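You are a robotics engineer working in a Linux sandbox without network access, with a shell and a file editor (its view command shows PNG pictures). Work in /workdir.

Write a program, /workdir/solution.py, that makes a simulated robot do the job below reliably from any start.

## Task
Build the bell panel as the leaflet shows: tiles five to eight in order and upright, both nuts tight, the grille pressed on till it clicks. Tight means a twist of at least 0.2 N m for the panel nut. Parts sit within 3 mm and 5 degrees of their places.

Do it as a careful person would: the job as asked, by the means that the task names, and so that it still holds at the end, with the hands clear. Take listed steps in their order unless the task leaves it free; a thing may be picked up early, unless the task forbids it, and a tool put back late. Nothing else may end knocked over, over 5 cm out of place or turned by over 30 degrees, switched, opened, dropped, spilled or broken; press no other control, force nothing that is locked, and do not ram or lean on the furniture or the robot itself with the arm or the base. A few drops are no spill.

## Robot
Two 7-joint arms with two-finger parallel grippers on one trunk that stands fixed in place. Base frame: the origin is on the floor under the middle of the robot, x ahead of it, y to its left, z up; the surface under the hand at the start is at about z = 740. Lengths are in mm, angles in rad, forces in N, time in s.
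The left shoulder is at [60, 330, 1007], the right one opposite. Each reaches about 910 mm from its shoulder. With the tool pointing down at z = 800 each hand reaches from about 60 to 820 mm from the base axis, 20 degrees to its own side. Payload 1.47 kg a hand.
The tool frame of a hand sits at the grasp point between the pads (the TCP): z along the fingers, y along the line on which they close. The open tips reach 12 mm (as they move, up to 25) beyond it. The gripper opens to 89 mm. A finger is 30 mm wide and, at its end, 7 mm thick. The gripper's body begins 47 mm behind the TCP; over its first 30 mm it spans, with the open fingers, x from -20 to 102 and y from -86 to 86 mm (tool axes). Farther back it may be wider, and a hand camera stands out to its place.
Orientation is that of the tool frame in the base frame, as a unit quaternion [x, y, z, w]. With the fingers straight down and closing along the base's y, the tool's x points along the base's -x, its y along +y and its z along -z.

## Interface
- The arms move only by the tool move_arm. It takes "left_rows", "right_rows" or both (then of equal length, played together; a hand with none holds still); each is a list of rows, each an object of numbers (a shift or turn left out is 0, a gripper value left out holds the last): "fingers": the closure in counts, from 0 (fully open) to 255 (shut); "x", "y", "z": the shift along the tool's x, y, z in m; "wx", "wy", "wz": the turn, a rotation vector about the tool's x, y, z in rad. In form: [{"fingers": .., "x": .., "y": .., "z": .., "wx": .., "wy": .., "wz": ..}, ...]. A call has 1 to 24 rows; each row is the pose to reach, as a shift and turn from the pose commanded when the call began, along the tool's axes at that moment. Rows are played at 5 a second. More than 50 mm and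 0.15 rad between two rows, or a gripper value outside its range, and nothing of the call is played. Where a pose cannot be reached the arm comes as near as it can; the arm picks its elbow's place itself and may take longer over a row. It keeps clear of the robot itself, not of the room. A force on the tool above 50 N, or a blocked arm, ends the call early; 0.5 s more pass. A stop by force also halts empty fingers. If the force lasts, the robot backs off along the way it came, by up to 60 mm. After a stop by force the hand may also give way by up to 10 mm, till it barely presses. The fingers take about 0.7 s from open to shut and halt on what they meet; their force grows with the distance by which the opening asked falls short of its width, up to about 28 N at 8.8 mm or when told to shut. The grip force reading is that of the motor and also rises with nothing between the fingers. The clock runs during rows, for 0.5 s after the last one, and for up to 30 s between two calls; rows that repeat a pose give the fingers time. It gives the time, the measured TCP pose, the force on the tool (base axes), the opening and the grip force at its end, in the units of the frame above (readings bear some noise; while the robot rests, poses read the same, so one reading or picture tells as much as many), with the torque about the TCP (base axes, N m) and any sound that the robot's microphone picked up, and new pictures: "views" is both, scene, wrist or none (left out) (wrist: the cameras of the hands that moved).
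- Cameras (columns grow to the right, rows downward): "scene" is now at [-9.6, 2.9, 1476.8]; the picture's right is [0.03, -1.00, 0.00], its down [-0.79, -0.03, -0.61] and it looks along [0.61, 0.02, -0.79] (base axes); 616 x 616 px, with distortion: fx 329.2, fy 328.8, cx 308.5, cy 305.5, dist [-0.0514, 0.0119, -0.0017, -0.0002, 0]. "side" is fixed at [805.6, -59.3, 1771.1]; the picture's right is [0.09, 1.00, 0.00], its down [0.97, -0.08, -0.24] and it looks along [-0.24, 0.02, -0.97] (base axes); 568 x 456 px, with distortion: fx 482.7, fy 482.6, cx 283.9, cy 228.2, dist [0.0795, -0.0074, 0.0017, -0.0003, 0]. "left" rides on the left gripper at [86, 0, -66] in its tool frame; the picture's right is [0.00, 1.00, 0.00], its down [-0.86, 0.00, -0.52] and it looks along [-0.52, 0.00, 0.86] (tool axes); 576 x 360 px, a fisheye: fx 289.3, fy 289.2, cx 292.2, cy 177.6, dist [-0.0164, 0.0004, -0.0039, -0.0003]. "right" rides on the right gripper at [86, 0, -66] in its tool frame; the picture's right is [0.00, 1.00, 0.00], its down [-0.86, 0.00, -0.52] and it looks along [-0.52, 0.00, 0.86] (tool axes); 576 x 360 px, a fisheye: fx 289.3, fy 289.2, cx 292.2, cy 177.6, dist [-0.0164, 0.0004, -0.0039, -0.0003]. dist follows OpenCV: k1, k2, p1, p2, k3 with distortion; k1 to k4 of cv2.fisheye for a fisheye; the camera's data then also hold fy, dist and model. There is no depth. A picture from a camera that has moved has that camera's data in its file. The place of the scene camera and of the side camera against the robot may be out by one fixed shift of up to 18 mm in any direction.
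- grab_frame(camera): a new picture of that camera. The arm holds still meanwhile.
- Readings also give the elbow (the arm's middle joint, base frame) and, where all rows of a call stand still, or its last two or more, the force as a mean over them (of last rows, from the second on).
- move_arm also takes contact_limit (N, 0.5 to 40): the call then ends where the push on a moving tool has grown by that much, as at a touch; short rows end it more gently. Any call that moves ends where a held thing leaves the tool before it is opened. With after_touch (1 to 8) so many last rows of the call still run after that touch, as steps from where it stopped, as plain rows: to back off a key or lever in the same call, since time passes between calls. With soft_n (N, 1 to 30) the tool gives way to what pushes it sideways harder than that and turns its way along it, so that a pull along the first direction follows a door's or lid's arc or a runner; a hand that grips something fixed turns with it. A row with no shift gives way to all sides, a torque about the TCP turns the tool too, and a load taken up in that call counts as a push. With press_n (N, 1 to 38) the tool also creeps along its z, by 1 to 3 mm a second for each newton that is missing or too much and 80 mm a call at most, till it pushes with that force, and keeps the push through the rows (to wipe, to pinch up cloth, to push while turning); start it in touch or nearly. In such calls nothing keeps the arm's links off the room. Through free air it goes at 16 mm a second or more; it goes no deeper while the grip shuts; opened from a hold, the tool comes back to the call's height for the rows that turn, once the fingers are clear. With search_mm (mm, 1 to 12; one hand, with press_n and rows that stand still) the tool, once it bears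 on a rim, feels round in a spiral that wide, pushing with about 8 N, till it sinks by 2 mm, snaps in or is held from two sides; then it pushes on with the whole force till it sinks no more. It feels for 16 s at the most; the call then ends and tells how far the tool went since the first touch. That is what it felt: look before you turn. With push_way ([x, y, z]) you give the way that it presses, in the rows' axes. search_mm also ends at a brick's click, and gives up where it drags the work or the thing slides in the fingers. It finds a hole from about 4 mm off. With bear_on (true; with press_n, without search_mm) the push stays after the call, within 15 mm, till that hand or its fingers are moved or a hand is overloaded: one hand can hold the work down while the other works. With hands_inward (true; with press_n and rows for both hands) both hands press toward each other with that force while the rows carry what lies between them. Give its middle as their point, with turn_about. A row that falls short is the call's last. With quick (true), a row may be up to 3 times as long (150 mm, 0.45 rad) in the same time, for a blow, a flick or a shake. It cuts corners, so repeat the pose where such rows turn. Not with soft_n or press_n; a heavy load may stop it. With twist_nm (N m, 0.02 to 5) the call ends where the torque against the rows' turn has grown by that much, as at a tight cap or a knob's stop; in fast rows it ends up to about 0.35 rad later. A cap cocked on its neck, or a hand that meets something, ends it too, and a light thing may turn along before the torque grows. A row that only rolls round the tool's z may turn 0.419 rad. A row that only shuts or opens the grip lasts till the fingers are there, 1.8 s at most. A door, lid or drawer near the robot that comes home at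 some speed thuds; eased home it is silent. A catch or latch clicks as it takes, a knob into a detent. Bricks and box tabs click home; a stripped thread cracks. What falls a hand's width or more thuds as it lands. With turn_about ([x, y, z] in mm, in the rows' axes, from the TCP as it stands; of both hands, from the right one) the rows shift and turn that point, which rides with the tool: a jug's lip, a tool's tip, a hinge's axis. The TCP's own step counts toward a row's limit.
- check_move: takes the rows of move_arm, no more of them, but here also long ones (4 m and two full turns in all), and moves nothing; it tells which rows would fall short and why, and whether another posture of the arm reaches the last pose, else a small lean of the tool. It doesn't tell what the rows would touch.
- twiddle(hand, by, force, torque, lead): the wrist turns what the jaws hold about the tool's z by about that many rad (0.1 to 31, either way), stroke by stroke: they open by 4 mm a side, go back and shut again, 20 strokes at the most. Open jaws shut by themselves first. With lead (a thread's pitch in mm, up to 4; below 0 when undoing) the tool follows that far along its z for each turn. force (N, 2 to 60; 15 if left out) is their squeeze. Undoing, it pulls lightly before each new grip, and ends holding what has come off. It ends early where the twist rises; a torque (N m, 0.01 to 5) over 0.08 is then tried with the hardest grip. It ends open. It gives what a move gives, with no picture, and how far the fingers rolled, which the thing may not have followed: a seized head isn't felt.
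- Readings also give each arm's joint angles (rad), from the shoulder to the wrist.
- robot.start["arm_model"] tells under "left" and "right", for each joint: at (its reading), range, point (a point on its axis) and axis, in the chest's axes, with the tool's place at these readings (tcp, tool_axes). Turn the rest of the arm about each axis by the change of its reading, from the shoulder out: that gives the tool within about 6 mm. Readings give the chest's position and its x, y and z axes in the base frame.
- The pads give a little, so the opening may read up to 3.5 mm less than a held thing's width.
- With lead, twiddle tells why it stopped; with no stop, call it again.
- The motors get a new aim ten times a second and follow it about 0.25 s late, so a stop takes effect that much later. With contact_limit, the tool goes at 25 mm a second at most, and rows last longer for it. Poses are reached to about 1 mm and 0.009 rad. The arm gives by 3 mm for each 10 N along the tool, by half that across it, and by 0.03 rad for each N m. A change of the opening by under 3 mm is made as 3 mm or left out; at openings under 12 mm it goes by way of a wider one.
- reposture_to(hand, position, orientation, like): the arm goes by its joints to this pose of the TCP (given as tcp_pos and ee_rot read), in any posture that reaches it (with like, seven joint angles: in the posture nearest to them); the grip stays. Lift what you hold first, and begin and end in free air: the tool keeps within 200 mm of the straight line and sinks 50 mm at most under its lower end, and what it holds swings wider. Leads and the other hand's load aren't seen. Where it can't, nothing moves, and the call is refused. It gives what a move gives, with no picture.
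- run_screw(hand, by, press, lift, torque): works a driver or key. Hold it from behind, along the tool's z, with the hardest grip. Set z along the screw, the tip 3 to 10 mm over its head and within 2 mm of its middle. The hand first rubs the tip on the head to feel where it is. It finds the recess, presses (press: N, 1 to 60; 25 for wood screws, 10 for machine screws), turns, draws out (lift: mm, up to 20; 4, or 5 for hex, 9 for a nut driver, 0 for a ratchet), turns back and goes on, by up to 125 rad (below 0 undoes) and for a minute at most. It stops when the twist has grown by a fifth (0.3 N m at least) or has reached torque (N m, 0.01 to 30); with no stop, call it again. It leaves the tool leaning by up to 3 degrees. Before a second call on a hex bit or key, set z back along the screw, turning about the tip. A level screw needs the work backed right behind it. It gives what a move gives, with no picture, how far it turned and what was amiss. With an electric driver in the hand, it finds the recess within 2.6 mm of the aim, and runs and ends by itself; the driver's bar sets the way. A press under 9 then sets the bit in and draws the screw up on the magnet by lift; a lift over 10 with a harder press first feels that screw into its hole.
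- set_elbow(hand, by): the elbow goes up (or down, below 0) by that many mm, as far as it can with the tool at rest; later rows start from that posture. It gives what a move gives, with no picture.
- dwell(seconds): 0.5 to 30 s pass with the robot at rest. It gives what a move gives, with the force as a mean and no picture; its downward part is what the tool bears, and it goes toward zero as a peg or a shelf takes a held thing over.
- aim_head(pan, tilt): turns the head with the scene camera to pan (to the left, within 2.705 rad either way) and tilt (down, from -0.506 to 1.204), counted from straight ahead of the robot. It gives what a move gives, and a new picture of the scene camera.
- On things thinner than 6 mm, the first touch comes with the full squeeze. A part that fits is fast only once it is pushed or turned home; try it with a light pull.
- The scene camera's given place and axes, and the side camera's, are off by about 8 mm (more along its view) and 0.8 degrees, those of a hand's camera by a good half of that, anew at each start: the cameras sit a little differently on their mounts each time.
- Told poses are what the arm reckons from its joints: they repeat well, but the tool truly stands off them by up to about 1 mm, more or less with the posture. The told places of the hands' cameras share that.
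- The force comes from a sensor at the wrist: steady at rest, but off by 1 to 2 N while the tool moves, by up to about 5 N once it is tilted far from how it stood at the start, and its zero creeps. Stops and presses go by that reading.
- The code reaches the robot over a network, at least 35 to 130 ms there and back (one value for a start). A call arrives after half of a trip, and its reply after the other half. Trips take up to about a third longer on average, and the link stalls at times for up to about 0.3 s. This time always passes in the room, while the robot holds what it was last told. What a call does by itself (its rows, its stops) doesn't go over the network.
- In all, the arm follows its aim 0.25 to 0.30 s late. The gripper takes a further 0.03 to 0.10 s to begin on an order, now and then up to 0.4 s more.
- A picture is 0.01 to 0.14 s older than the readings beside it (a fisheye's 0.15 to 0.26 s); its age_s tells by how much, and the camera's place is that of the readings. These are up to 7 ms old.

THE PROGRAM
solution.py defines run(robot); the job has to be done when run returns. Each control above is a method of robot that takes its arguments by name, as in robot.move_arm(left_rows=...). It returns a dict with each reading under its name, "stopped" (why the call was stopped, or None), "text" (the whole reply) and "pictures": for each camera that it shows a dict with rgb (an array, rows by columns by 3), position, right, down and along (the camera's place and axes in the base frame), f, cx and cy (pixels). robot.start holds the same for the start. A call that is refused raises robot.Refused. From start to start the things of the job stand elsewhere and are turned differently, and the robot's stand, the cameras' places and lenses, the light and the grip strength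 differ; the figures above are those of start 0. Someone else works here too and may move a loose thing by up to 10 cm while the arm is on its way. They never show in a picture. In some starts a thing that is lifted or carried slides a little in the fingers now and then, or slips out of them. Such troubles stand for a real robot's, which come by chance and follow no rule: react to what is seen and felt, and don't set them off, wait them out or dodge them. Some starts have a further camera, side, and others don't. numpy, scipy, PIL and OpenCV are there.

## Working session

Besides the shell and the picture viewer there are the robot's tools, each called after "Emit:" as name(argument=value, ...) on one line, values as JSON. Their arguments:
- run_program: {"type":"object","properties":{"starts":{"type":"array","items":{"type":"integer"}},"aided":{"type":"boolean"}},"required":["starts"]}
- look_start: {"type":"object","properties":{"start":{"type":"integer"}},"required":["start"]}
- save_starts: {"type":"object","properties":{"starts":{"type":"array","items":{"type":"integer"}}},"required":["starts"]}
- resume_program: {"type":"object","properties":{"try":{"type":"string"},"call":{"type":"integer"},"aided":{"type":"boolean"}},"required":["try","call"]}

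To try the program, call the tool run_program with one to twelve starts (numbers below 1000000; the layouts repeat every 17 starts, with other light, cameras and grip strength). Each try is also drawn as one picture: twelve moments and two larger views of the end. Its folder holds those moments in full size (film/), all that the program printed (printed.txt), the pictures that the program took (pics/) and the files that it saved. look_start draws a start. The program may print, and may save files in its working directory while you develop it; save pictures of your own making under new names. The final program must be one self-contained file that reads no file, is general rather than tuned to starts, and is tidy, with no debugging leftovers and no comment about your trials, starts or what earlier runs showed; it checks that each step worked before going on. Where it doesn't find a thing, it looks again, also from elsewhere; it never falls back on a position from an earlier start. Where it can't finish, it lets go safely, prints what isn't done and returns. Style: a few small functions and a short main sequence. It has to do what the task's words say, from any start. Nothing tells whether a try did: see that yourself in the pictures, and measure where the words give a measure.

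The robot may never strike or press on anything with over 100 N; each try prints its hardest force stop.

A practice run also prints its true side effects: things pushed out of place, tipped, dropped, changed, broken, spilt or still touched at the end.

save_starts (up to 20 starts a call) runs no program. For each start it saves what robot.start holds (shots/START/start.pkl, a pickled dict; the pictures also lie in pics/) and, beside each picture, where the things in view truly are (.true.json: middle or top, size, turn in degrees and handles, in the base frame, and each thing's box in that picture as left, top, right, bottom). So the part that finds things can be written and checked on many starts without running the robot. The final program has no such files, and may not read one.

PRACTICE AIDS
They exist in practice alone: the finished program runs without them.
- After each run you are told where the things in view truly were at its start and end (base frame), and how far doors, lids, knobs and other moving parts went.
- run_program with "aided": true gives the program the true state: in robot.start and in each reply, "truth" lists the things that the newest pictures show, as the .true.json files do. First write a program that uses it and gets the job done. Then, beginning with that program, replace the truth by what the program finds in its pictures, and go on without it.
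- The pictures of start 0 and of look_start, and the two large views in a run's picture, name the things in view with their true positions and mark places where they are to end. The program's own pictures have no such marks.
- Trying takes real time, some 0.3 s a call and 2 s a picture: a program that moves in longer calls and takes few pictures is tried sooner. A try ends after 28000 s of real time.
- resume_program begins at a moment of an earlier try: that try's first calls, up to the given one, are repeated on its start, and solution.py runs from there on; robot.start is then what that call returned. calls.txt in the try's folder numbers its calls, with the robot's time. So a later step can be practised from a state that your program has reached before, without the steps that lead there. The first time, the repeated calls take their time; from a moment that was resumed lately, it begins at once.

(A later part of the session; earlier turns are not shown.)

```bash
    box = np.vstack([grid(np.linspace(-23, 25, 5), wide * body, (-44, -77)), grid(np.linspace(25, 105, 8), 40 * body, (-44, -77, -100))])
    return np.vstack([finger, finger * (1, -1, 1), box] + [ring(z, 49) for z in (-77, -100, -125, -150)])


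def hovering(tool, opening, load=np.zeros((0, 3))):
    """The pose straight above this one in which the hand and its load are clear of all on the board."""
    return raised(tool, max(0, ABOVE_ALL - apply(tool, np.vstack([hand_points(round(opening)), load]))[:, 2].min()))


class Arm:
    """One arm: its readings, its kinematics and its plain moves."""

    def __init__(self, robot, side):
        self.robot, self.side, self.sign = robot, side, 1 if side == "left" else -1
        self.model = {key: np.array(value) for key, value in robot.start["arm_model"][side].items()}
        self.chest = np.array(robot.start["chest position"])
        self.shoulder = self.chest + self.model["point"][0]
        self.camera, self.heard, self.load = Camera(), "", np.zeros((0, 3))
        self.note(robot.start)

    def note(self, reply, aim=None):
        """Takes in a reply; aim is the commanded pose, which rows count from, if the arm got there."""
        side = self.side
        self.tool = pose(reply[side + "_tcp_pos"], Rotation.from_quat(reply[side + "_ee_rot"]).as_matrix())
        self.joints, self.opening = np.array(reply[side + "_joint angles"]), reply[side + "_opening"]
        self.stopped = reply.get("stopped")
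        self.heard += str(reply.get("heard") or "")
        self.arrived = aim is not None and not self.stopped and norm(aim[:3, 3] - self.tool[:3, 3]) < 2.5
        self.aim = aim if self.arrived else self.tool
        return reply

    def chain(self, joints):
        """The tool's pose, and a point and the axis of each joint, at these joint angles."""
        frame, points, axes = pose(self.chest), [], []
        for axis, point, angle in zip(self.model["axis"], self.model["point"], joints - self.model["at"]):
            points.append(apply(frame, point))
            axes.append(frame[:3, :3] @ axis)
            turn = cv2.Rodrigues(axis * angle)[0]
            frame = frame @ pose(point - turn @ point, turn)
        return frame @ pose(self.model["tcp"], self.model["tool_axes"].T), np.array(points), np.array(axes)

    def posture(self, tool):
        """Joint angles for a tool pose, with the elbow straight up and clear of limits; None if there are none."""
        wrist = apply(tool, -247 * Z) - self.shoulder
        if not 230 < norm(wrist) < 740 or wrist[0] < 90:
            return None
        bearing = np.arctan2(wrist[1], wrist[0])
        roll = np.arctan2(tool[1, 1], tool[0, 1]) + np.pi / 2 - bearing
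        joints = np.array([-self.sign * bearing, 0.1, 0, 2, 0, 0.9, self.sign * ((roll + np.pi) % (2 * np.pi) - np.pi)])
        for _ in range(30):
            now, points, axes = self.chain(joints)
            error = np.r_[(tool - now)[:3, 3] / 200, rotvec(tool @ inv(now))]
            if norm(error) < 2e-3:
                joints[6] = (joints[6] + np.pi) % (2 * np.pi) - np.pi
                low, high = self.model["range"].T
                easy = joints[3] > 0.55 and abs(joints[4]) < 2.3 and abs(joints[5]) > 0.25
                return joints if easy and np.all((low + 0.15 < joints) & (joints < high - 0.15)) else None
            rates = np.c_[np.cross(axes, now[:3, 3] - points) / 200, axes].T * (1, 1, 0, 1, 1, 1, 1)
            step = rates.T @ np.linalg.solve(rates @ rates.T + 1e-3 * np.eye(6), error)
            joints += step * min(1, 0.5 / np.abs(step).max())
        return None

    def balls(self, joints):
        """Middles and radii of balls that cover the arm from its elbow to its hand."""
        tool, points, _ = self.chain(joints)
        middles = np.vstack([np.linspace(points[3], points[4], 6), apply(tool, np.outer((-270, -210, -150, -70), Z))])
        return middles, np.array([65, 65, 60, 60, 60, 80, 55, 52, 52, 100])

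    def play(self, rows, aim=None, **options):
        return self.note(self.robot.move_arm(**{self.side + "_rows": rows}, **options), aim)

    def move(self, goal, pace=40, **options):
        """Moves in a straight line, at pace mm a row; tells whether it got there."""
        for _ in range(3):
            change = inv(self.aim) @ goal
            way = np.r_[change[:3, 3] / 1000, rotvec(change)]
            count = int(np.clip(np.ceil(max(norm(way[:3]) * 1000 / pace, norm(way[3:]) / 0.1)), 1, 23))
            shares = [*np.arange(1, count + 1) / count, 1]
            self.play([dict(zip(("x", "y", "z", "wx", "wy", "wz"), (way * s).tolist())) for s in shares], goal, **options)
            if self.arrived or self.stopped:
                break
        return self.arrived

    def feel(self, goal, limit=4):
        """Moves slowly toward a pose till something is touched; gives the height left to go."""
        self.move(goal, pace=4, contact_limit=limit)
        return self.tool[2, 3] - goal[2, 3]

    def swing(self, goal, joints):
        """Goes to a pose by the joints; tells whether it got there."""
        try:
            self.note(self.robot.reposture_to(hand=self.side, position=goal[:3, 3].tolist(), like=joints.tolist(),
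                                              orientation=Rotation.from_matrix(goal[:3, :3]).as_quat().tolist()), goal)
        except self.robot.Refused:
            return False
        return not self.stopped and (self.arrived or self.move(goal))

    def grip(self, opening):
        counts = np.interp(opening, [0, 8.1, 18.9, 36.8, 54.1, 72, 88.8], [255, 230, 200, 150, 100, 50, 0])
        self.play([{"fingers": int(round(counts))}] * 4, self.aim)

    def look(self):
        reply = self.play([{"z": 0.0}], self.aim, views="wrist")
        return View(reply["pictures"][self.side], self.camera, self.tool, self.opening)


# ---------------------------------------------------------------- the bench

CASE_ON_BOARD = pose((55, 0, CASE - BOARD)) @ turned(Z, -90)
PLATE_ON_BOARD = pose((-95, 0, BATTENS + 4 - BOARD)) @ turned(Z, -90)
TABLE_FRONT, LEFT_WALL, LETTER_BOXES, LEAFLET = -208, 560, -570, 205


class Bench:
    """Where things are. The table's edge, the walls and the leaflet are reckoned from the board."""

    def __init__(self, board, case):
        self.board, self.case = board, case
        self.loose, self.fitted = [], []
        self.plate = board @ PLATE_ON_BOARD

    def covers(self):
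        """The big things that hide others."""
        return [(SHAPES["board"], self.board), (SHAPES["case"], self.case)] + [
            (SHAPES[step.kind], self.case @ step.seat) for step in self.fitted if step.kind == "plate"]

    def levels(self, spot):
        """The heights on which a thing near this spot may rest."""
        def outside(frame, a, b):
            return (np.abs(apply(inv(frame), spot)[:2]) - (a, b)).max()

        edge = outside(self.board, 160, 350)
        closed = any(step.kind == "plate" for step in self.fitted)
        near = {TABLE: edge > -30, BOARD: edge < 30, CASE + 4 * closed: outside(self.case, 137, 50) < 15,
                BATTENS + 4: not closed and outside(self.plate, 137, 50) < 15 or outside(self.case, 110, 40) < 0}
        return [level for level, possible in near.items() if possible]

    def heights(self, without=None):
        """A map of heights with a cell for each mm, from 0 on in x and from -800 on in y."""
        things = [("board", self.board), ("case", self.case)] + [(s.kind, self.case @ s.seat) for s in self.fitted]
        things += [(part.kind, part.pose) for part in self.loose if part is not without]
        blocks = [apply(frame, piece) for kind, frame in things for piece in SHAPES[kind].pieces]
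        blocks += [apply(self.case, ring(21, 4, at=(x, 0))) for x in (-122, 122)]
        blocks += [apply(self.board @ PLATE_ON_BOARD, ring(-4, 80, 50))]
        if not any(kind == "plate" for kind, _ in things) and (without is None or without.kind != "plate"):
            blocks += [apply(self.plate, piece) for piece in SHAPES["plate"].pieces]
        heights = np.full((1600, 1100), TABLE, np.float32)
        heights[:, :int(self.board[0, 3] + TABLE_FRONT - 15)] -= 60
        for block in sorted(blocks, key=lambda b: b[:, 2].max()):
            cv2.fillConvexPoly(heights, cv2.convexHull(np.int32(block[:, :2] + (0.5, 800.5))), float(block[:, 2].max()))
        return cv2.dilate(heights, np.ones((3, 3)))

    def overreach(self, points, radii=0):
        """How far balls reach into the side walls, and into the room left for the leaflet."""
        x, y, z = apply(inv(self.board), points).T
        walls = np.maximum(y + radii - LEFT_WALL, np.minimum(LETTER_BOXES - y + radii, x + radii + 285))
        return walls.max(), (x + radii - LEAFLET - 0.45 * np.maximum(z + 12, 50)).max()


def headroom(heights, points):
    """How far each point lies above the map of heights."""
    return points[..., 2] - heights[(points[..., 1] + 800.5).astype(int).clip(0, 1599), (points[..., 0] + 0.5).astype(int).clip(0, 1099)]


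# ---------------------------------------------------------------- the job's steps and ways to hold their parts

class Step:
    """A part and its seat in the case's frame. It meets its hole at entry mm above the seat; within slack it is in."""

    def __init__(self, kind, seat, entry=12, slack=5):
        self.kind, self.seat, self.entry, self.slack = kind, pose(seat), entry, slack

    def seats(self, case):
        """The poses that count as seated."""
        step = 15 if SHAPES[self.kind].round else 180 if self.kind == "lamp" else 360
        return [case @ self.seat @ turned(Z, way) for way in range(0, 360, step)]


STEPS = ([Step("speaker", (0, -6, -1)), Step("lamp", (0, 36, -0.5))]
         + [Step(digit, (x, 20, -0.5)) for digit, x in zip("5678", TILE_X)]
         + [Step("button", (x, -22, 1)) for x in TILE_X]
         + [Step("plate", (0, 0, 4), entry=21, slack=3)]
         + [Step("nut", (x, 0, 10.5), entry=17, slack=9.5) for x in (-122, 122)]
         + [Step("grille", (0, -6, 14), entry=8, slack=4)])
GRIP_DEPTH = {"button": 10, "nut": 5.5, "grille": 7.5, "plate": 9.5}
ROOM_TO_PICK, ROOM_TO_LEAVE = 13, 7


def top_holds(kind):
    """Tool poses, in the part's frame, that hold it squarely by its top; each with the width held."""
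    shape = SHAPES[kind]
    grip = np.array([0, -6 if kind == "plate" else 0, shape.corners[:, 2].max() - GRIP_DEPTH.get(kind, 7)])
    for way in range(0, 360, 15 if shape.round else 90):
        hold = turned(Z, way) @ turned(Y, 180)
        width = round(2 * shape.depth(grip[None] + Z, hold[None, :3, 1])[0])
        yield pose(grip + tip_reach(width) * Z) @ hold, width


def closing_lines(part):
    """The level directions, square to the part's axis, in which fingers can close on it."""
    if not SHAPES[part.kind].round:
        lines = [line for line in part.pose[:3, :2].T if abs(line[2]) < 0.5]
    elif 5 < tilt(part.pose) < 175:
        lines = [unit(np.cross(Z, part.pose[:3, 2]))]
    else:
        lines = [(part.pose @ turned(Z, way))[:3, 0] for way in range(0, 180, 30)]
    return lines + [-line for line in lines]


def side_holds(part, heights):
    """Holds at any pitch that let a part be picked up and then set down standing, or failing that lying.

    Gives for each its cost, the tool's pose in the part's frame, the width held and the attitude to end in."""
    shape, inward = SHAPES[part.kind], inv(part.pose)[:3, :3]
    shifts = grid(np.arange(-12, 13, 2.0), [0], np.arange(-8, 13, 1.0))
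    for line in closing_lines(part):
        across = inward @ line
        flank = grid(np.arange(-28, 29), np.arange(-13, 13) + 0.5) @ np.array([np.cross(Z, across), Z])
        half = shape.depth(flank, np.tile(across, (len(flank), 1)))
        flank, half = flank[half > 0.6 * half.max()], half[half > 0.6 * half.max()]
        lean = np.degrees(np.arctan2(np.cross(Z, part.pose[:3, 2]) @ line, part.pose[2, 2]))
        foot = shape.depth(np.array([[0, 0, shape.corners[:, 2].min() + 0.1]]), np.cross(Z, across)[None])[0]
        safe = 0.5 * np.degrees(np.arctan2(foot, -shape.corners[:, 2].min()))
        ends = [(0, 0)] + [(rest, rest / 12) for rest in (6, 12, 18) if rest < safe and abs(lean) > 45]
        ends += [(90, 20), (102, 21)] if abs(lean) > 135 else [(90, 20)] if abs(lean) > 45 else []
        plumb = unit(line * line[2] - Z)
        for pitch in range(-35, 66, 5):
            turn = inward @ (pose(turn=np.array([np.cross(line, plumb), line, plumb]).T) @ turned(Y, pitch))[:3, :3]
            spots = flank @ turn - shifts[:, None]
            inside = np.minimum(15 - np.abs(spots[..., 0]), -spots[..., 2])
            widths = np.where(inside > -1.5, half, 0).max(1)
            touch = (inside > 0.5) & (half > widths[:, None] - 0.02)
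            firm = np.sqrt(touch.sum(1)) * (1 if shape.round else 0.3) - 0.03 * norm(shifts, axis=1)
            for width in np.unique(np.round(2 * widths[firm > 1.7])):
                places = (shifts - tip_reach(width) * Z) @ turn.T
                hand = hand_points(round(width + ROOM_TO_PICK)) @ turn.T + places[:, None]
                free = (headroom(heights, apply(part.pose, hand)).min(1) > 1.5) & (np.round(2 * widths) == width)
                for end, cost in ends:
                    attitude = resting(part.kind, turned(across, np.sign(lean) * end), (0, 0), 0)
                    score = np.minimum(firm, 3.2) * (free & ((hand @ attitude[2, :3]).min(1) + attitude[2, 3] > 1.5))
                    if score.max() > 1.7:
                        best = (score + 0.01 * firm).argmax()
                        slant = (pitch / 60) ** 2 + ((180 - tilt(attitude @ pose(turn=turn))) / 60) ** 2
                        yield cost + slant - score[best], pose(places[best], turn), width, attitude


E
cat > dev/p4.py <<'E'
# ---------------------------------------------------------------- moving about

class Worker:
    """Both arms at the bench; one works while the other waits at its side."""

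    def __init__(self, robot):
        self.robot, self.arms = robot, [Arm(robot, "left"), Arm(robot, "right")]
        self.bench, self.last_view = None, None

    def rest_pose(self, arm):
        middle = self.bench.board[1, 3]
        return pose((310, np.clip(arm.shoulder[1], middle - 390, middle + 390), 1020)) @ turned(Z, 50 * arm.sign) @ turned(Y, 180)

    def trouble(self, arm, joints, points, heights, margin):
        """Infinite where the arm, with its hand at these points, would touch something; else a cost of coming near."""
        if joints is None or headroom(heights, points).min() < margin:
            return np.inf
        middles, radii = arm.balls(joints)
        walls, leaflet = np.maximum(self.bench.overreach(middles[:-1], radii[:-1]), self.bench.overreach(points))
        others, sizes = self.waiting[arm.side]
        apart = (norm(middles[:, None] - others, axis=2) - radii[:, None] - sizes).min()
        if walls > 0 or leaflet > 45 or apart < 10 or (middles[:-2, 2] - radii[:-2]).min() < ABOVE_ALL - 10:
            return np.inf
        return max(0, leaflet) / 10 + max(0, abs(joints[6]) - 2.4) + max(0, 1.1 - joints[3])

    def pose_cost(self, arm, tool, opening, heights):
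        """The cost of coming straight down to a pose with this opening; infinite where that can't be done."""
        points = apply(tool, hand_points(round(opening)))
        if headroom(heights, points).min() < 1:
            return np.inf
        joints, above = arm.posture(tool), arm.posture(raised(hovering(tool, opening), 15))
        if joints is None or above is None or np.abs(above - joints).max() > 0.6:
            return np.inf
        tight = headroom(heights, apply(tool, hand_points(round(opening) + 10))).min() < 1
        return self.trouble(arm, joints, points, heights, 1) + tight

    def travel(self, arm, goal):
        """Goes through free air to a pose, higher up where the direct way isn't clear; tells whether it got there."""
        heights, points = self.bench.heights(), np.vstack([hand_points(round(arm.opening)), arm.load])
        for height in (0, 870, 920, 980):
            start, end = (raised(f, max(0, height - f[2, 3])) for f in (arm.aim, goal))
            first, last = arm.posture(start) if height > arm.aim[2, 3] else arm.joints, arm.posture(end)
            if first is None or last is None:
                continue
            path = np.linspace(first, last, 16)[2:]
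            if all(self.trouble(arm, q, apply(arm.chain(q)[0], points), heights, 6) < np.inf for q in path):
                if (height <= arm.aim[2, 3] or arm.move(start)) and arm.swing(end, last):
                    return height <= goal[2, 3] or arm.move(goal)
                if arm.stopped:
                    return False
        return False

    def rest(self, arm):
        goal = self.rest_pose(arm)
        if norm((goal - arm.tool)[:3, 3]) > 10 and not self.travel(arm, goal):
            arm.move(raised(arm.aim, 40))
            arm.swing(goal, arm.posture(goal))

    def take_turn(self, arm):
        self.rest(self.arms[arm is self.arms[0]])

    def nearest_arms(self, spot):
        return sorted(self.arms, key=lambda arm: norm((spot - arm.shoulder)[:2]))

    # ------------------------------------------------------------ looking

    def look_round(self, spot, height, arm=None):
        """Four pictures of a spot, from all sides, with the hand at this height above it or as near as it gets."""
        arm = arm or self.nearest_arms(spot)[0]
        self.take_turn(arm)
        arm.grip(OPEN)
        x, y = self.bench.board[:2, 3]
        way = np.array([min(max(spot[0], 270), x + 150), np.clip(spot[1], y - 440, y + 430)]) - arm.shoulder[:2]
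        place = arm.shoulder[:2] + unit(way) * np.clip(norm(way), 250, 680 - 0.2 * max(0, height - 830))
        bearing = np.degrees(np.arctan2(way[1], way[0])) + 180
        views = []
        for roll in (135, 45, -45, -135)[::1 if arm.joints[6] * arm.sign > 0 else -1]:
            if self.travel(arm, pose((*place, height)) @ turned(Z, bearing + roll) @ turned(Y, 180)):
                views.append(arm.look())
        return views

    def find_bench(self):
        """Finds the board and the case, at first in the pictures of the start."""
        views = [View(self.robot.start["pictures"][a.side], a.camera, a.tool, a.opening) for a in self.arms]
        for way in (None, 45, -45, 90):
            for arm in self.arms if way else []:
                goal = pose((380, 220 * arm.sign, 1120)) @ turned(Z, way * arm.sign) @ turned(Y, 180)
                if arm.swing(goal, arm.posture(goal)):
                    views.append(arm.look())
            for view in views[-2:]:
                pixels = view.rgb[view.open > 0]
                view.camera.white = np.median(pixels[pixels[:, 1] > np.percentile(pixels[:, 1], 65)], axis=0)
            guesses = [pose((x, y, BOARD)) @ turned(Z, a) for x, y, a in grid(range(400, 701, 100), range(-200, 301, 100), range(-12, 13, 4))]
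            board = refine(views, SHAPES["board"], scan(views, SHAPES["board"], guesses, 52)[0], FLAT, reach=8)
            guesses = [board @ CASE_ON_BOARD @ turned(Z, a) for a in range(-6, 7, 2)]
            case = refine(views, SHAPES["case"], scan(views, SHAPES["case"], guesses, 35)[0], FLAT)
            if max(Fit([v], "case", refine([v], SHAPES["case"], case, LEVEL)).edges for v in views) > 0.5:
                self.bench = Bench(board, case)
                self.waiting = {a.side: b.balls(b.posture(self.rest_pose(b))) for a, b in (self.arms, self.arms[::-1])}
                return
        raise Stuck("the case was not found")

    def overview(self, arm, stations, height):
        return [view for x, y in stations
                for view in self.look_round(apply(self.bench.board, np.array([x, y * arm.sign, 0])), height, arm)]

    def get_to_know(self):
        """Looks over the whole bench, calibrating each wrist camera on the case and the board on the way."""
        bench, seen = self.bench, []
        for arm in self.arms:
            views = self.overview(arm, [(-10, 320), (0, 120)], 950)
            close = self.look_round(bench.case[:3, 3], 860, arm)
            if len(views) < 4 or len(close) < 3:
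                raise Stuck("the bench cannot be looked over")
            bench.case = refine(views + close, SHAPES["case"], bench.case, FLAT, reach=8, calibrate=True)
            bare = apply(bench.board, grid(range(-140, 141, 10), np.r_[-330:-160:10, 170:340:10], [0]))
            colours = [v.rgb[v.index(v.project(bare))][v.open[v.index(v.project(bare))] > 0] for v in views]
            arm.camera.white = np.float32(np.median(np.vstack(colours), axis=0) / (0.6, 0.5, 0.43))
            seen += views + close
        bench.board = refine(seen, SHAPES["board"], bench.board, FLAT, reach=6)
        self.find_plate(seen)
        self.take_stock(seen, bench.board[:3, 3], (230, 470))

    def best_views(self, views, spot):
        showing = [v for v in views if v.open[v.index(v.project(spot + np.array([[0, 0, 0], [0, 0, 18]])))].all()]
        return sorted(showing, key=lambda view: norm(view.pose[:3, 3] - spot))[:4]

    def find_plate(self, views):
        """Finds the face plate where it was, or else round about there."""
        bench, spot = self.bench, self.bench.plate[:3, 3]
        views = self.best_views(views, spot) or views
        for radius, levels in ((15, [bench.plate[2, 3] - 4]), (130, [BATTENS - 3, CASE + 14])):
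            fit = locate(views, "plate", spot, levels, radius, [])
            if fit.edges > 0.5:
                bench.plate = fit.pose
                return fit
        return None

    def take_stock(self, views, middle, half, on_panel=False):
        """Notes the loose parts that the views show round a spot, in place of those known there before."""
        bench = self.bench
        xs, ys = (np.arange(m - h, m + h, 2.0) for m, h in zip(middle, half))
        points = grid(xs, ys, [BOARD + 8]).reshape(len(xs), len(ys), 3)
        masks = []
        for view in views:
            eye = view.pose[:3, 3]

            def meets(frame, z):
                return apply(inv(frame), eye + (points - eye) * (z - eye[2]) / (BOARD + 8 - eye[2]))

            mask = (meets(bench.board, TABLE)[..., 0] > TABLE_FRONT) & (meets(bench.board, BOARD + 8)[..., 0] < LEAFLET + 10 + 70 * on_panel)
            for frame, z in [] if on_panel else [(bench.case, CASE), (bench.case, BOARD + 6), (bench.plate, bench.plate[2, 3])]:
                mask &= (np.abs(meets(frame, z)[..., :2]) > (140, 53)).any(2)
            masks.append(mask.astype(np.float32))
        bench.loose = [part for part in bench.loose if (np.abs(part.place - middle)[:2] > half).any()]
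        for kind, spots in striking_spots(views, points, masks).items():
            wanted = PARTS[kind] - sum(step.kind == kind for step in bench.fitted)
            found = []
            for spot in [s for s in spots if wanted and not self.taken(s, 0)][:wanted + 4 + 8 * on_panel]:
                near = self.best_views(views, spot)
                if near and sum(fit.quality > 0.7 for fit in found) < wanted:
                    found.append(locate(near, kind, spot, bench.levels(spot), 16, bench.covers()))
            for fit in sorted(found, key=lambda f: -f.quality):
                if wanted and fit.quality > (0.62 if kind == "grille" else 0.52) and not self.taken(fit.place, 4):
                    bench.loose.append(fit)
                    wanted -= 1

    def taken(self, spot, margin):
        """Whether a known part stands at this spot."""
        things = [(p.kind, p.place) for p in self.bench.loose]
        things += [(s.kind, (self.bench.case @ s.seat)[:3, 3]) for s in self.bench.fitted if s.kind != "plate"]
        return any(norm((place - spot)[:2]) < SHAPES[kind].corners.max() + margin for kind, place in things)

    def search(self, kind, near):
        """Looks for a missing part: round the spot where it last was, then everywhere, then from elsewhere."""
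        bench = self.bench
        for wider in range(0 if near is not None else 1, 3):
            if wider:
                stations = ([(-10, 320), (0, 120)], [(-110, 380), (110, 380), (110, 210), (-110, 210), (-110, 50), (110, 50)])[wider - 1]
                views = [view for arm in self.arms for view in self.overview(arm, stations, 990 - 40 * wider)]
                middle, half = bench.board[:3, 3], (250, 500)
            else:
                views, middle, half = self.look_round(near, 900), near, (130, 130)
            for on_panel in (False, True):
                if views:
                    self.take_stock(views, middle, half, on_panel)
                if any(part.kind == kind for part in bench.loose):
                    return
        raise Stuck("it was not found")

    def right_way_up(self, views, part):
        """Settles which end of a tile or of the lamp is the top, and which way a tile's digit stands."""
        frames = [part.pose @ flip for flip in (turned(Z, 0), turned(Z, 180), turned(X, 180), turned(Y, 180))]
        outward = apply(inv(self.bench.board), part.place) / (160, 350, 1e9)
        outward = self.bench.board[:3, :3] @ np.where(np.abs(outward) > 0.97, np.sign(outward), 0)
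        scores = [frame[:3, 2] @ (0.1 * outward + 0.02 * Z) for frame in frames]
        if part.kind != "lamp":
            matches = [digit_match(views, part.kind, frame) for frame in frames]
            scores = [score + match - 0.3 * frame[2, 2] for score, match, frame in zip(scores, matches, frames)]
            scores = [score + 0.15 * frame[2, 2] for score, frame in zip(scores, frames)]
        part.pose = frames[int(np.argmax(scores))]

    def inspect(self, step, near):
        """Finds a part for this step and measures it from close by."""
        bench, kind = self.bench, step.kind
        for _ in range(5):
            if kind == "plate":
                part = self.find_plate(self.look_round(bench.plate[:3, 3], 860)) or self.find_plate(self.look_round(bench.plate[:3, 3], 980))
                if part and norm((part.place - self.arm_near(part.place))[:2]) < 80:
                    return part
                continue
            if not any(part.kind == kind for part in bench.loose):
                self.search(kind, near)
            seat = (bench.case @ step.seat)[:3, 3]
            known = min((p for p in bench.loose if p.kind == kind), key=lambda p: norm(p.place - seat))
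            views = self.look_round(known.place, max(832, known.place[2] + 68))
            near = known.place
            part = views and locate(views, kind, near, bench.levels(near), 14, bench.covers())
            bench.loose.remove(known)
            if part and part.quality > 0.45:
                if not SHAPES[kind].round:
                    self.right_way_up(views, part)
                bench.loose.append(part)
                return part
            if views:
                self.take_stock(self.look_round(near, 900), near, (130, 130))
        raise Stuck("it was not found")

    def arm_near(self, spot):
        return self.nearest_arms(spot)[0].tool[:3, 3]

    # ------------------------------------------------------------ planning

    def plan_fitting(self, part, step):
        """The best way to carry a part straight to its seat: arm, hold, width and seat; None if there is none."""
        if tilt(part.pose) > (3 if part.kind == "nut" else 40):
            return None
        heights, plans = self.bench.heights(without=part), []
        for arm in self.arms:
            @functools.lru_cache(None)
            def seating(way, width):
                hold = next(h for h, w in top_holds(part.kind) if w == width)
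                return self.pose_cost(arm, self.bench.case @ step.seat @ turned(Z, way - heading(hold)) @ hold, width + ROOM_TO_LEAVE, heights)

            for hold, width in top_holds(part.kind):
                tool = part.pose @ hold
                cost = 5 * abs(tool[2, 1]) + width / 10
                if abs(tool[2, 1]) < 0.35 and (cost := cost + self.pose_cost(arm, tool, width + ROOM_TO_PICK, heights)) < np.inf:
                    for seat in step.seats(self.bench.case):
                        way = round(heading(inv(self.bench.case) @ seat @ hold)) % 360
                        swing = norm(rotvec(seat @ inv(part.pose)))
                        reach = norm((seat[:3, 3] - arm.shoulder)[:2]) + norm((part.place - arm.shoulder)[:2])
                        plans.append((cost + seating(way, width) + 0.1 * swing + reach / 500, arm, hold, width, seat))
        best = min(plans, key=lambda plan: plan[0], default=[np.inf])
        return best[1:] if best[0] < np.inf else None

    def free_spots(self, part, step, heights):
        """Bare spots on the board that the arm nearest the part's seat reaches well, the handiest first."""
        seat = (self.bench.case @ step.seat)[:3, 3]
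        shoulder = self.nearest_arms(seat)[0].shoulder
        spots = apply(self.bench.board, grid(range(-120, 121, 30), range(-310, 311, 31), [0]))
        room = cv2.distanceTransform((heights < BOARD + 2).astype(np.uint8), cv2.DIST_L2, 5)
        room = room[spots[:, 1].astype(int) + 800, spots[:, 0].astype(int)] - SHAPES[part.kind].corners.max()
        reach = norm((spots - shoulder)[:, :2], axis=1)
        order = np.argsort(norm(spots - part.place, axis=1) + norm(spots - seat, axis=1) - 6 * np.minimum(room, 55))
        return [spots[i] for i in order if room[i] > 22 and 280 < reach[i] < 660]

    def set_downs(self, arm, part, step, hold, width, attitude, heights):
        """Poses on free spots in which a held part can be left, the handiest first."""
        for spot in self.free_spots(part, step, heights)[:24]:
            options = []
            for way in range(0, 360, 30):
                frame = pose(spot) @ turned(Z, way) @ attitude
                toward = frame[:3, 2] @ unit((arm.shoulder - spot) * (1, 1, 0))
                if tilt(frame) < 45 or toward > 0:
                    cost = self.pose_cost(arm, frame @ hold, width + ROOM_TO_PICK, heights)
                    options += [(cost + 0.2 * norm(rotvec(frame @ inv(part.pose))), frame)] * (cost < 3)
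            yield from (frame for _, frame in sorted(options, key=lambda option: option[0]))

    def plan_shifting(self, part, step, skip):
        """The best way to stand a part up on a free spot, or to bring it nearer to that: arm, hold, width, attitude."""
        heights, plans, tried = self.bench.heights(without=part), [], 0
        for cost, hold, width, attitude in side_holds(part, heights):
            plans += [(cost + norm(part.place - arm.shoulder) / 300, arm, hold, width, attitude) for arm in self.arms]
        for i, (cost, arm, hold, width, attitude) in enumerate(plans):
            plans[i] = (cost + self.pose_cost(arm, part.pose @ hold, width + ROOM_TO_PICK, heights), *plans[i][1:])
        for cost, arm, hold, width, attitude in sorted(plans, key=lambda plan: plan[0]):
            if cost < np.inf and next(self.set_downs(arm, part, step, hold, width, attitude, heights), None) is not None:
                tried += 1
                if tried > skip:
                    return arm, hold, width, attitude
        return None

    # ------------------------------------------------------------ handling

    def holding(self, arm, width):
        return abs(arm.opening - width + 0.5) < 2.5

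    def let_go(self, arm, opening):
        arm.grip(opening)
        arm.load = np.zeros((0, 3))
        arm.move(hovering(arm.aim, arm.opening))

    def pick(self, arm, part, hold, width):
        """Takes a part and lifts it; gives the hold as it came about, or None if the part isn't in the hand."""
        self.take_turn(arm)
        tool = part.pose @ hold
        arm.grip(width + ROOM_TO_PICK)
        if not self.travel(arm, hovering(tool, arm.opening)):
            return None
        if arm.feel(tool) < 2:
            hold = inv(part.pose) @ arm.tool @ pose((0, apply(inv(arm.tool), part.pose @ hold[:, 3] @ np.eye(4)[:, :3])[1], 0))
            arm.grip(0)
            if self.holding(arm, width):
                self.bench.loose = [other for other in self.bench.loose if other is not part]
                arm.load = apply(inv(hold), SHAPES[part.kind].corners)
                arm.move(hovering(arm.aim, width, arm.load), pace=20)
                if self.holding(arm, width):
                    return hold
        self.let_go(arm, max(width + ROOM_TO_PICK, arm.opening + ROOM_TO_LEAVE))
        return None

    def set_down(self, arm, part, step, hold, width, attitude):
        """Leaves the held part on a free spot of the board."""
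        for frame in self.set_downs(arm, part, step, hold, width, attitude, self.bench.heights(without=part)):
            tool = frame @ hold
            there = self.travel(arm, hovering(tool, width, arm.load))
            if not self.holding(arm, width):
                return self.lose(arm, part, hold)
            if there and arm.feel(raised(tool, -2), limit=3) < 9:
                return self.lose(arm, part, hold, width + ROOM_TO_PICK)
            arm.move(hovering(arm.aim, width, arm.load))
        raise Stuck("there is no room to set it down")

    def lose(self, arm, part, hold, opening=None):
        """Notes the part as lying under the hand, and takes the hand away."""
        frame = arm.tool @ inv(hold)
        frame[2, 3] = min(frame[2, 3], CASE + 12)
        if part.kind == "plate":
            self.bench.plate = frame
        else:
            self.bench.loose.append(Fit([], part.kind, frame))
        self.let_go(arm, opening or arm.opening)

    def aim_at(self, arm, part, hold, seat):
        """Corrects the seat and the hold by a picture that shows both the case and the held part."""
        bench, view = self.bench, arm.look()
        self.last_view = view
        shape, frame = SHAPES[part.kind], arm.tool @ inv(hold)
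        give = IN_GRIP[:5] + (0.05 if part.kind == "plate" else IN_GRIP[5],)
        seen = refine([view], shape, frame, give, axes=arm.tool[:3, :3], reach=8)
        if Fit([view], part.kind, seen).edges > max(0.5, Fit([view], part.kind, frame).edges + 0.1):
            frame = seen
        if not any(step.kind == "plate" for step in bench.fitted) and part.kind != "plate":
            covers = [(shape, frame)] + [(SHAPES[s.kind], bench.case @ s.seat) for s in bench.fitted]
            case = refine([view], SHAPES["case"], bench.case, LEVEL, covers)
            if Fit([view], "case", case, covers).edges > 0.5:
                seat = raised(case, CASE - case[2, 3]) @ inv(bench.case) @ seat
        return inv(frame) @ arm.tool, seat

    def insert(self, arm, part, step, hold, width, seat):
        """Lowers the held part into its seat, feeling for the hole if need be; tells whether it is in."""
        for _ in range(3):
            if not self.travel(arm, hovering(seat @ hold, width, arm.load)) or not self.holding(arm, width):
                return False
            hold, target = self.aim_at(arm, part, hold, seat)
            tool = target @ hold
            arm.move(raised(tool, step.entry + 5), pace=10, contact_limit=4)
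            left = arm.feel(raised(tool, -3), limit=6) - 3
            if left > step.slack and self.holding(arm, width):
                arm.play([{"z": 0.0}] * 4, press_n=8, search_mm=4)
                left = arm.tool[2, 3] - tool[2, 3]
            if left < step.slack:
                return self.holding(arm, width)
            arm.move(hovering(arm.tool, width, arm.load), pace=15)
        return False

    def tighten(self, arm, seat_height):
        """Runs the held nut down its stud till it is tight; tells whether it is."""
        for _ in range(6):
            arm.note(self.robot.twiddle(hand=arm.side, by=31, force=15, torque=0.3, lead=1.0))
            if arm.stopped and "torque" in arm.stopped:
                return arm.tool[2, 3] < seat_height + 2.5
        return False

    def press_home(self, arm, step):
        """Presses the grille with the finger tips till it clicks; tells whether it did."""
        top = (self.bench.case @ step.seat)[:3, 3] + 6 * Z
        arm.grip(18)
        arm.feel(pose(top + (tip_reach(18) - 3) * Z, arm.aim[:3, :3]))
        for force in (18, 28, 38):
            if "snap" in arm.heard or "click" in arm.heard:
                break
            arm.play([{"z": 0.0}] * 8, press_n=force)
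        arm.move(raised(hovering(arm.tool, 18), 10))
        arm.grip(OPEN)
        return "snap" in arm.heard or "click" in arm.heard

    def seated(self, views, step):
        """Whether the views show the step's part in its seat."""
        bench, kind = self.bench, step.kind
        covers = bench.covers() + [(SHAPES[s.kind], bench.case @ s.seat) for s in bench.fitted if s is not step]
        seat = bench.case @ step.seat
        fit = Fit(views, kind, refine(views, SHAPES[kind], seat, (1, 1, 1, 0.01, 0.01, 0.03), covers), covers)
        upright = kind not in "5678" or digit_match(views, kind, fit.pose) > digit_match(views, kind, fit.pose @ turned(Z, 180))
        self.last_fit = fit
        return fit.edges > 0.35 and norm(fit.place - seat[:3, 3]) < 3 and upright

    def fit(self, arm, part, step, hold, width, seat):
        """Puts the held part in its place and makes it fast; tells whether that worked."""
        arm.heard = ""
        if not self.insert(arm, part, step, hold, width, seat):
            if self.holding(arm, width):
                self.set_down(arm, part, step, hold, width, resting(part.kind, np.eye(4), (0, 0), 0))
            else:
                self.lose(arm, part, hold)
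            return False
        fast = step.kind != "nut" or self.tighten(arm, (seat @ hold)[2, 3])
        self.let_go(arm, width + ROOM_TO_LEAVE)
        fast = fast and (step.kind != "grille" or self.press_home(arm, step))
        arm.grip(OPEN)
        arm.move(raised(arm.aim, 10))
        if fast and (self.seated([arm.look()], step) or self.seated(self.look_round(seat[:3, 3], 850), step)):
            return True
        self.lose(arm, part, inv(seat) @ arm.tool)
        return False

    def do(self, step):
        """Does one step of the leaflet, looking again and trying again where something goes wrong."""
        misses, near = 0, None
        for _ in range(10):
            part = self.inspect(step, near)
            near = part.place
            direct = self.plan_fitting(part, step) if misses < 2 or part.kind == "plate" else None
            plan = direct or self.plan_shifting(part, step, skip=misses) or self.plan_shifting(part, step, skip=0)
            if not plan:
                raise Stuck("no hand can get hold of it")
            arm, hold, width, goal = plan
            hold = self.pick(arm, part, hold, width)
            misses = misses + 1 if hold is None else 0
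            if hold is None:
                if part.kind != "plate" and part not in self.bench.loose:
                    self.bench.loose.append(part)
            elif not direct:
                self.set_down(arm, part, step, hold, width, goal)
            elif self.fit(arm, part, step, hold, width, goal):
                return self.bench.fitted.append(step)
        raise Stuck("it would not go into its place")


def run(robot):
    worker = Worker(robot)
    try:
        worker.find_bench()
        worker.get_to_know()
        for step in STEPS:
            worker.do(step)
    except Stuck as reason:
        print("Not done:", reason)
    for arm in worker.arms:
        worker.rest(arm)
E
python - <<'E'
s=open('/workdir/dev/p1.py').read()
s=s.replace('import cv2\n','import functools\n\nimport cv2\n',1)
s=s.replace("        self.corners = np.vstack([r for _, rings in pieces for r in rings])\n","        self.pieces = [np.vstack(rings) for _, rings in pieces]\n        self.corners = np.vstack(self.pieces)\n")
open('/workdir/dev/p1.py','w').write(s)
s=open('/workdir/dev/p4.py').read()
s=s.replace('''            hold = inv(part.pose) @ arm.tool @ pose((0, apply(inv(arm.tool), part.pose @ hold[:, 3] @ np.eye(4)[:, :3])[1], 0))
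''','''            hold = hold @ pose(apply(inv(tool), arm.tool[:3, 3]) * (1, 0, 1))
''')
open('/workdir/dev/p4.py','w').write(s)
E
cat dev/p1.py dev/p2.py dev/p3.py dev/p4.py > dev/bell.py; rm dev/p[1-4].py; wc dev/bell.py
cat > dev/t_bench.py <<'E'
import sys,pickle,time,json,glob; sys.path.insert(0,'/workdir/dev')
from bell import *
np.set_printoptions(precision=1,suppress=True,linewidth=200)
exec(open('/workdir/dev/boards.py').read())
class Rb:
    class Refused(Exception): pass
for i in range(17):
    Rb.start=pickle.load(open(f'/workdir/shots/{i}/start.pkl','rb')); w=Worker(Rb); t0=time.time()
    try: w.find_bench()
    except Exception as e: print(i,'FAIL',repr(e)); continue
    b=w.bench; print(i,b.board[:2,3]-B[i],'%.1f'%heading(b.board),b.case[:2,3]-B[i]-(55,0),'%.1f'%heading(b.case),'%.1fs'%(time.time()-t0))
E
python dev/t_bench.py
```

```text
/dev/vda        252G  2.0G   80G   3% /
 1179  7848 63370 dev/bell.py
0 [-0.4  4.2] 0.1 [-1.9  1.5] -89.9 1.2s
1 [-5.3  1.4] 0.1 [-5.5  3.4] -90.0 1.1s
2 [-6.9  1.6] 0.2 [-3.9 -0.1] -90.3 1.0s
3 [-3.5  1.3] -0.5 [-2.4  1.2] -89.8 1.3s
4 [-1.6 -2.8] 0.4 [ 0.7 -5.2] -89.8 1.3s
5 [-1.5  8.2] 0.0 [-10.2  -3. ] -90.1 1.1s
6 [-6.8 -1.1] 0.4 [-4.5  1.5] -90.8 1.1s
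7 [-0.3 -7.7] -0.1 [-5.5  2. ] -90.2 1.1s
8 [-0.6  2.2] 0.3 [ -0.  -11.3] -88.5 1.2s
9 [ 0.  -4.5] 0.3 [-3.9 -0.4] -89.6 0.9s
10 [-3.4  2.3] -0.4 [-4.1 -3.5] -88.2 1.0s
11 [-1.3 -3.9] 0.1 [-4.1 -5.2] -89.8 1.1s
12 [-3.8 -8.6] 0.0 [ 0.2 -6. ] -90.2 1.0s
13 [-6.9  7.3] -0.4 [-1.7  7.6] -90.5 1.0s
14 [ 2.6 -6.3] 0.0 [ 0.3 -4.6] -90.4 1.1s
15 [ 0.6 -7.8] 0.1 [-2.6 -3.8] -89.0 1.0s
16 [-4.   0.2] 0.2 [-5.4 -2.3] -90.0 1.1s
```

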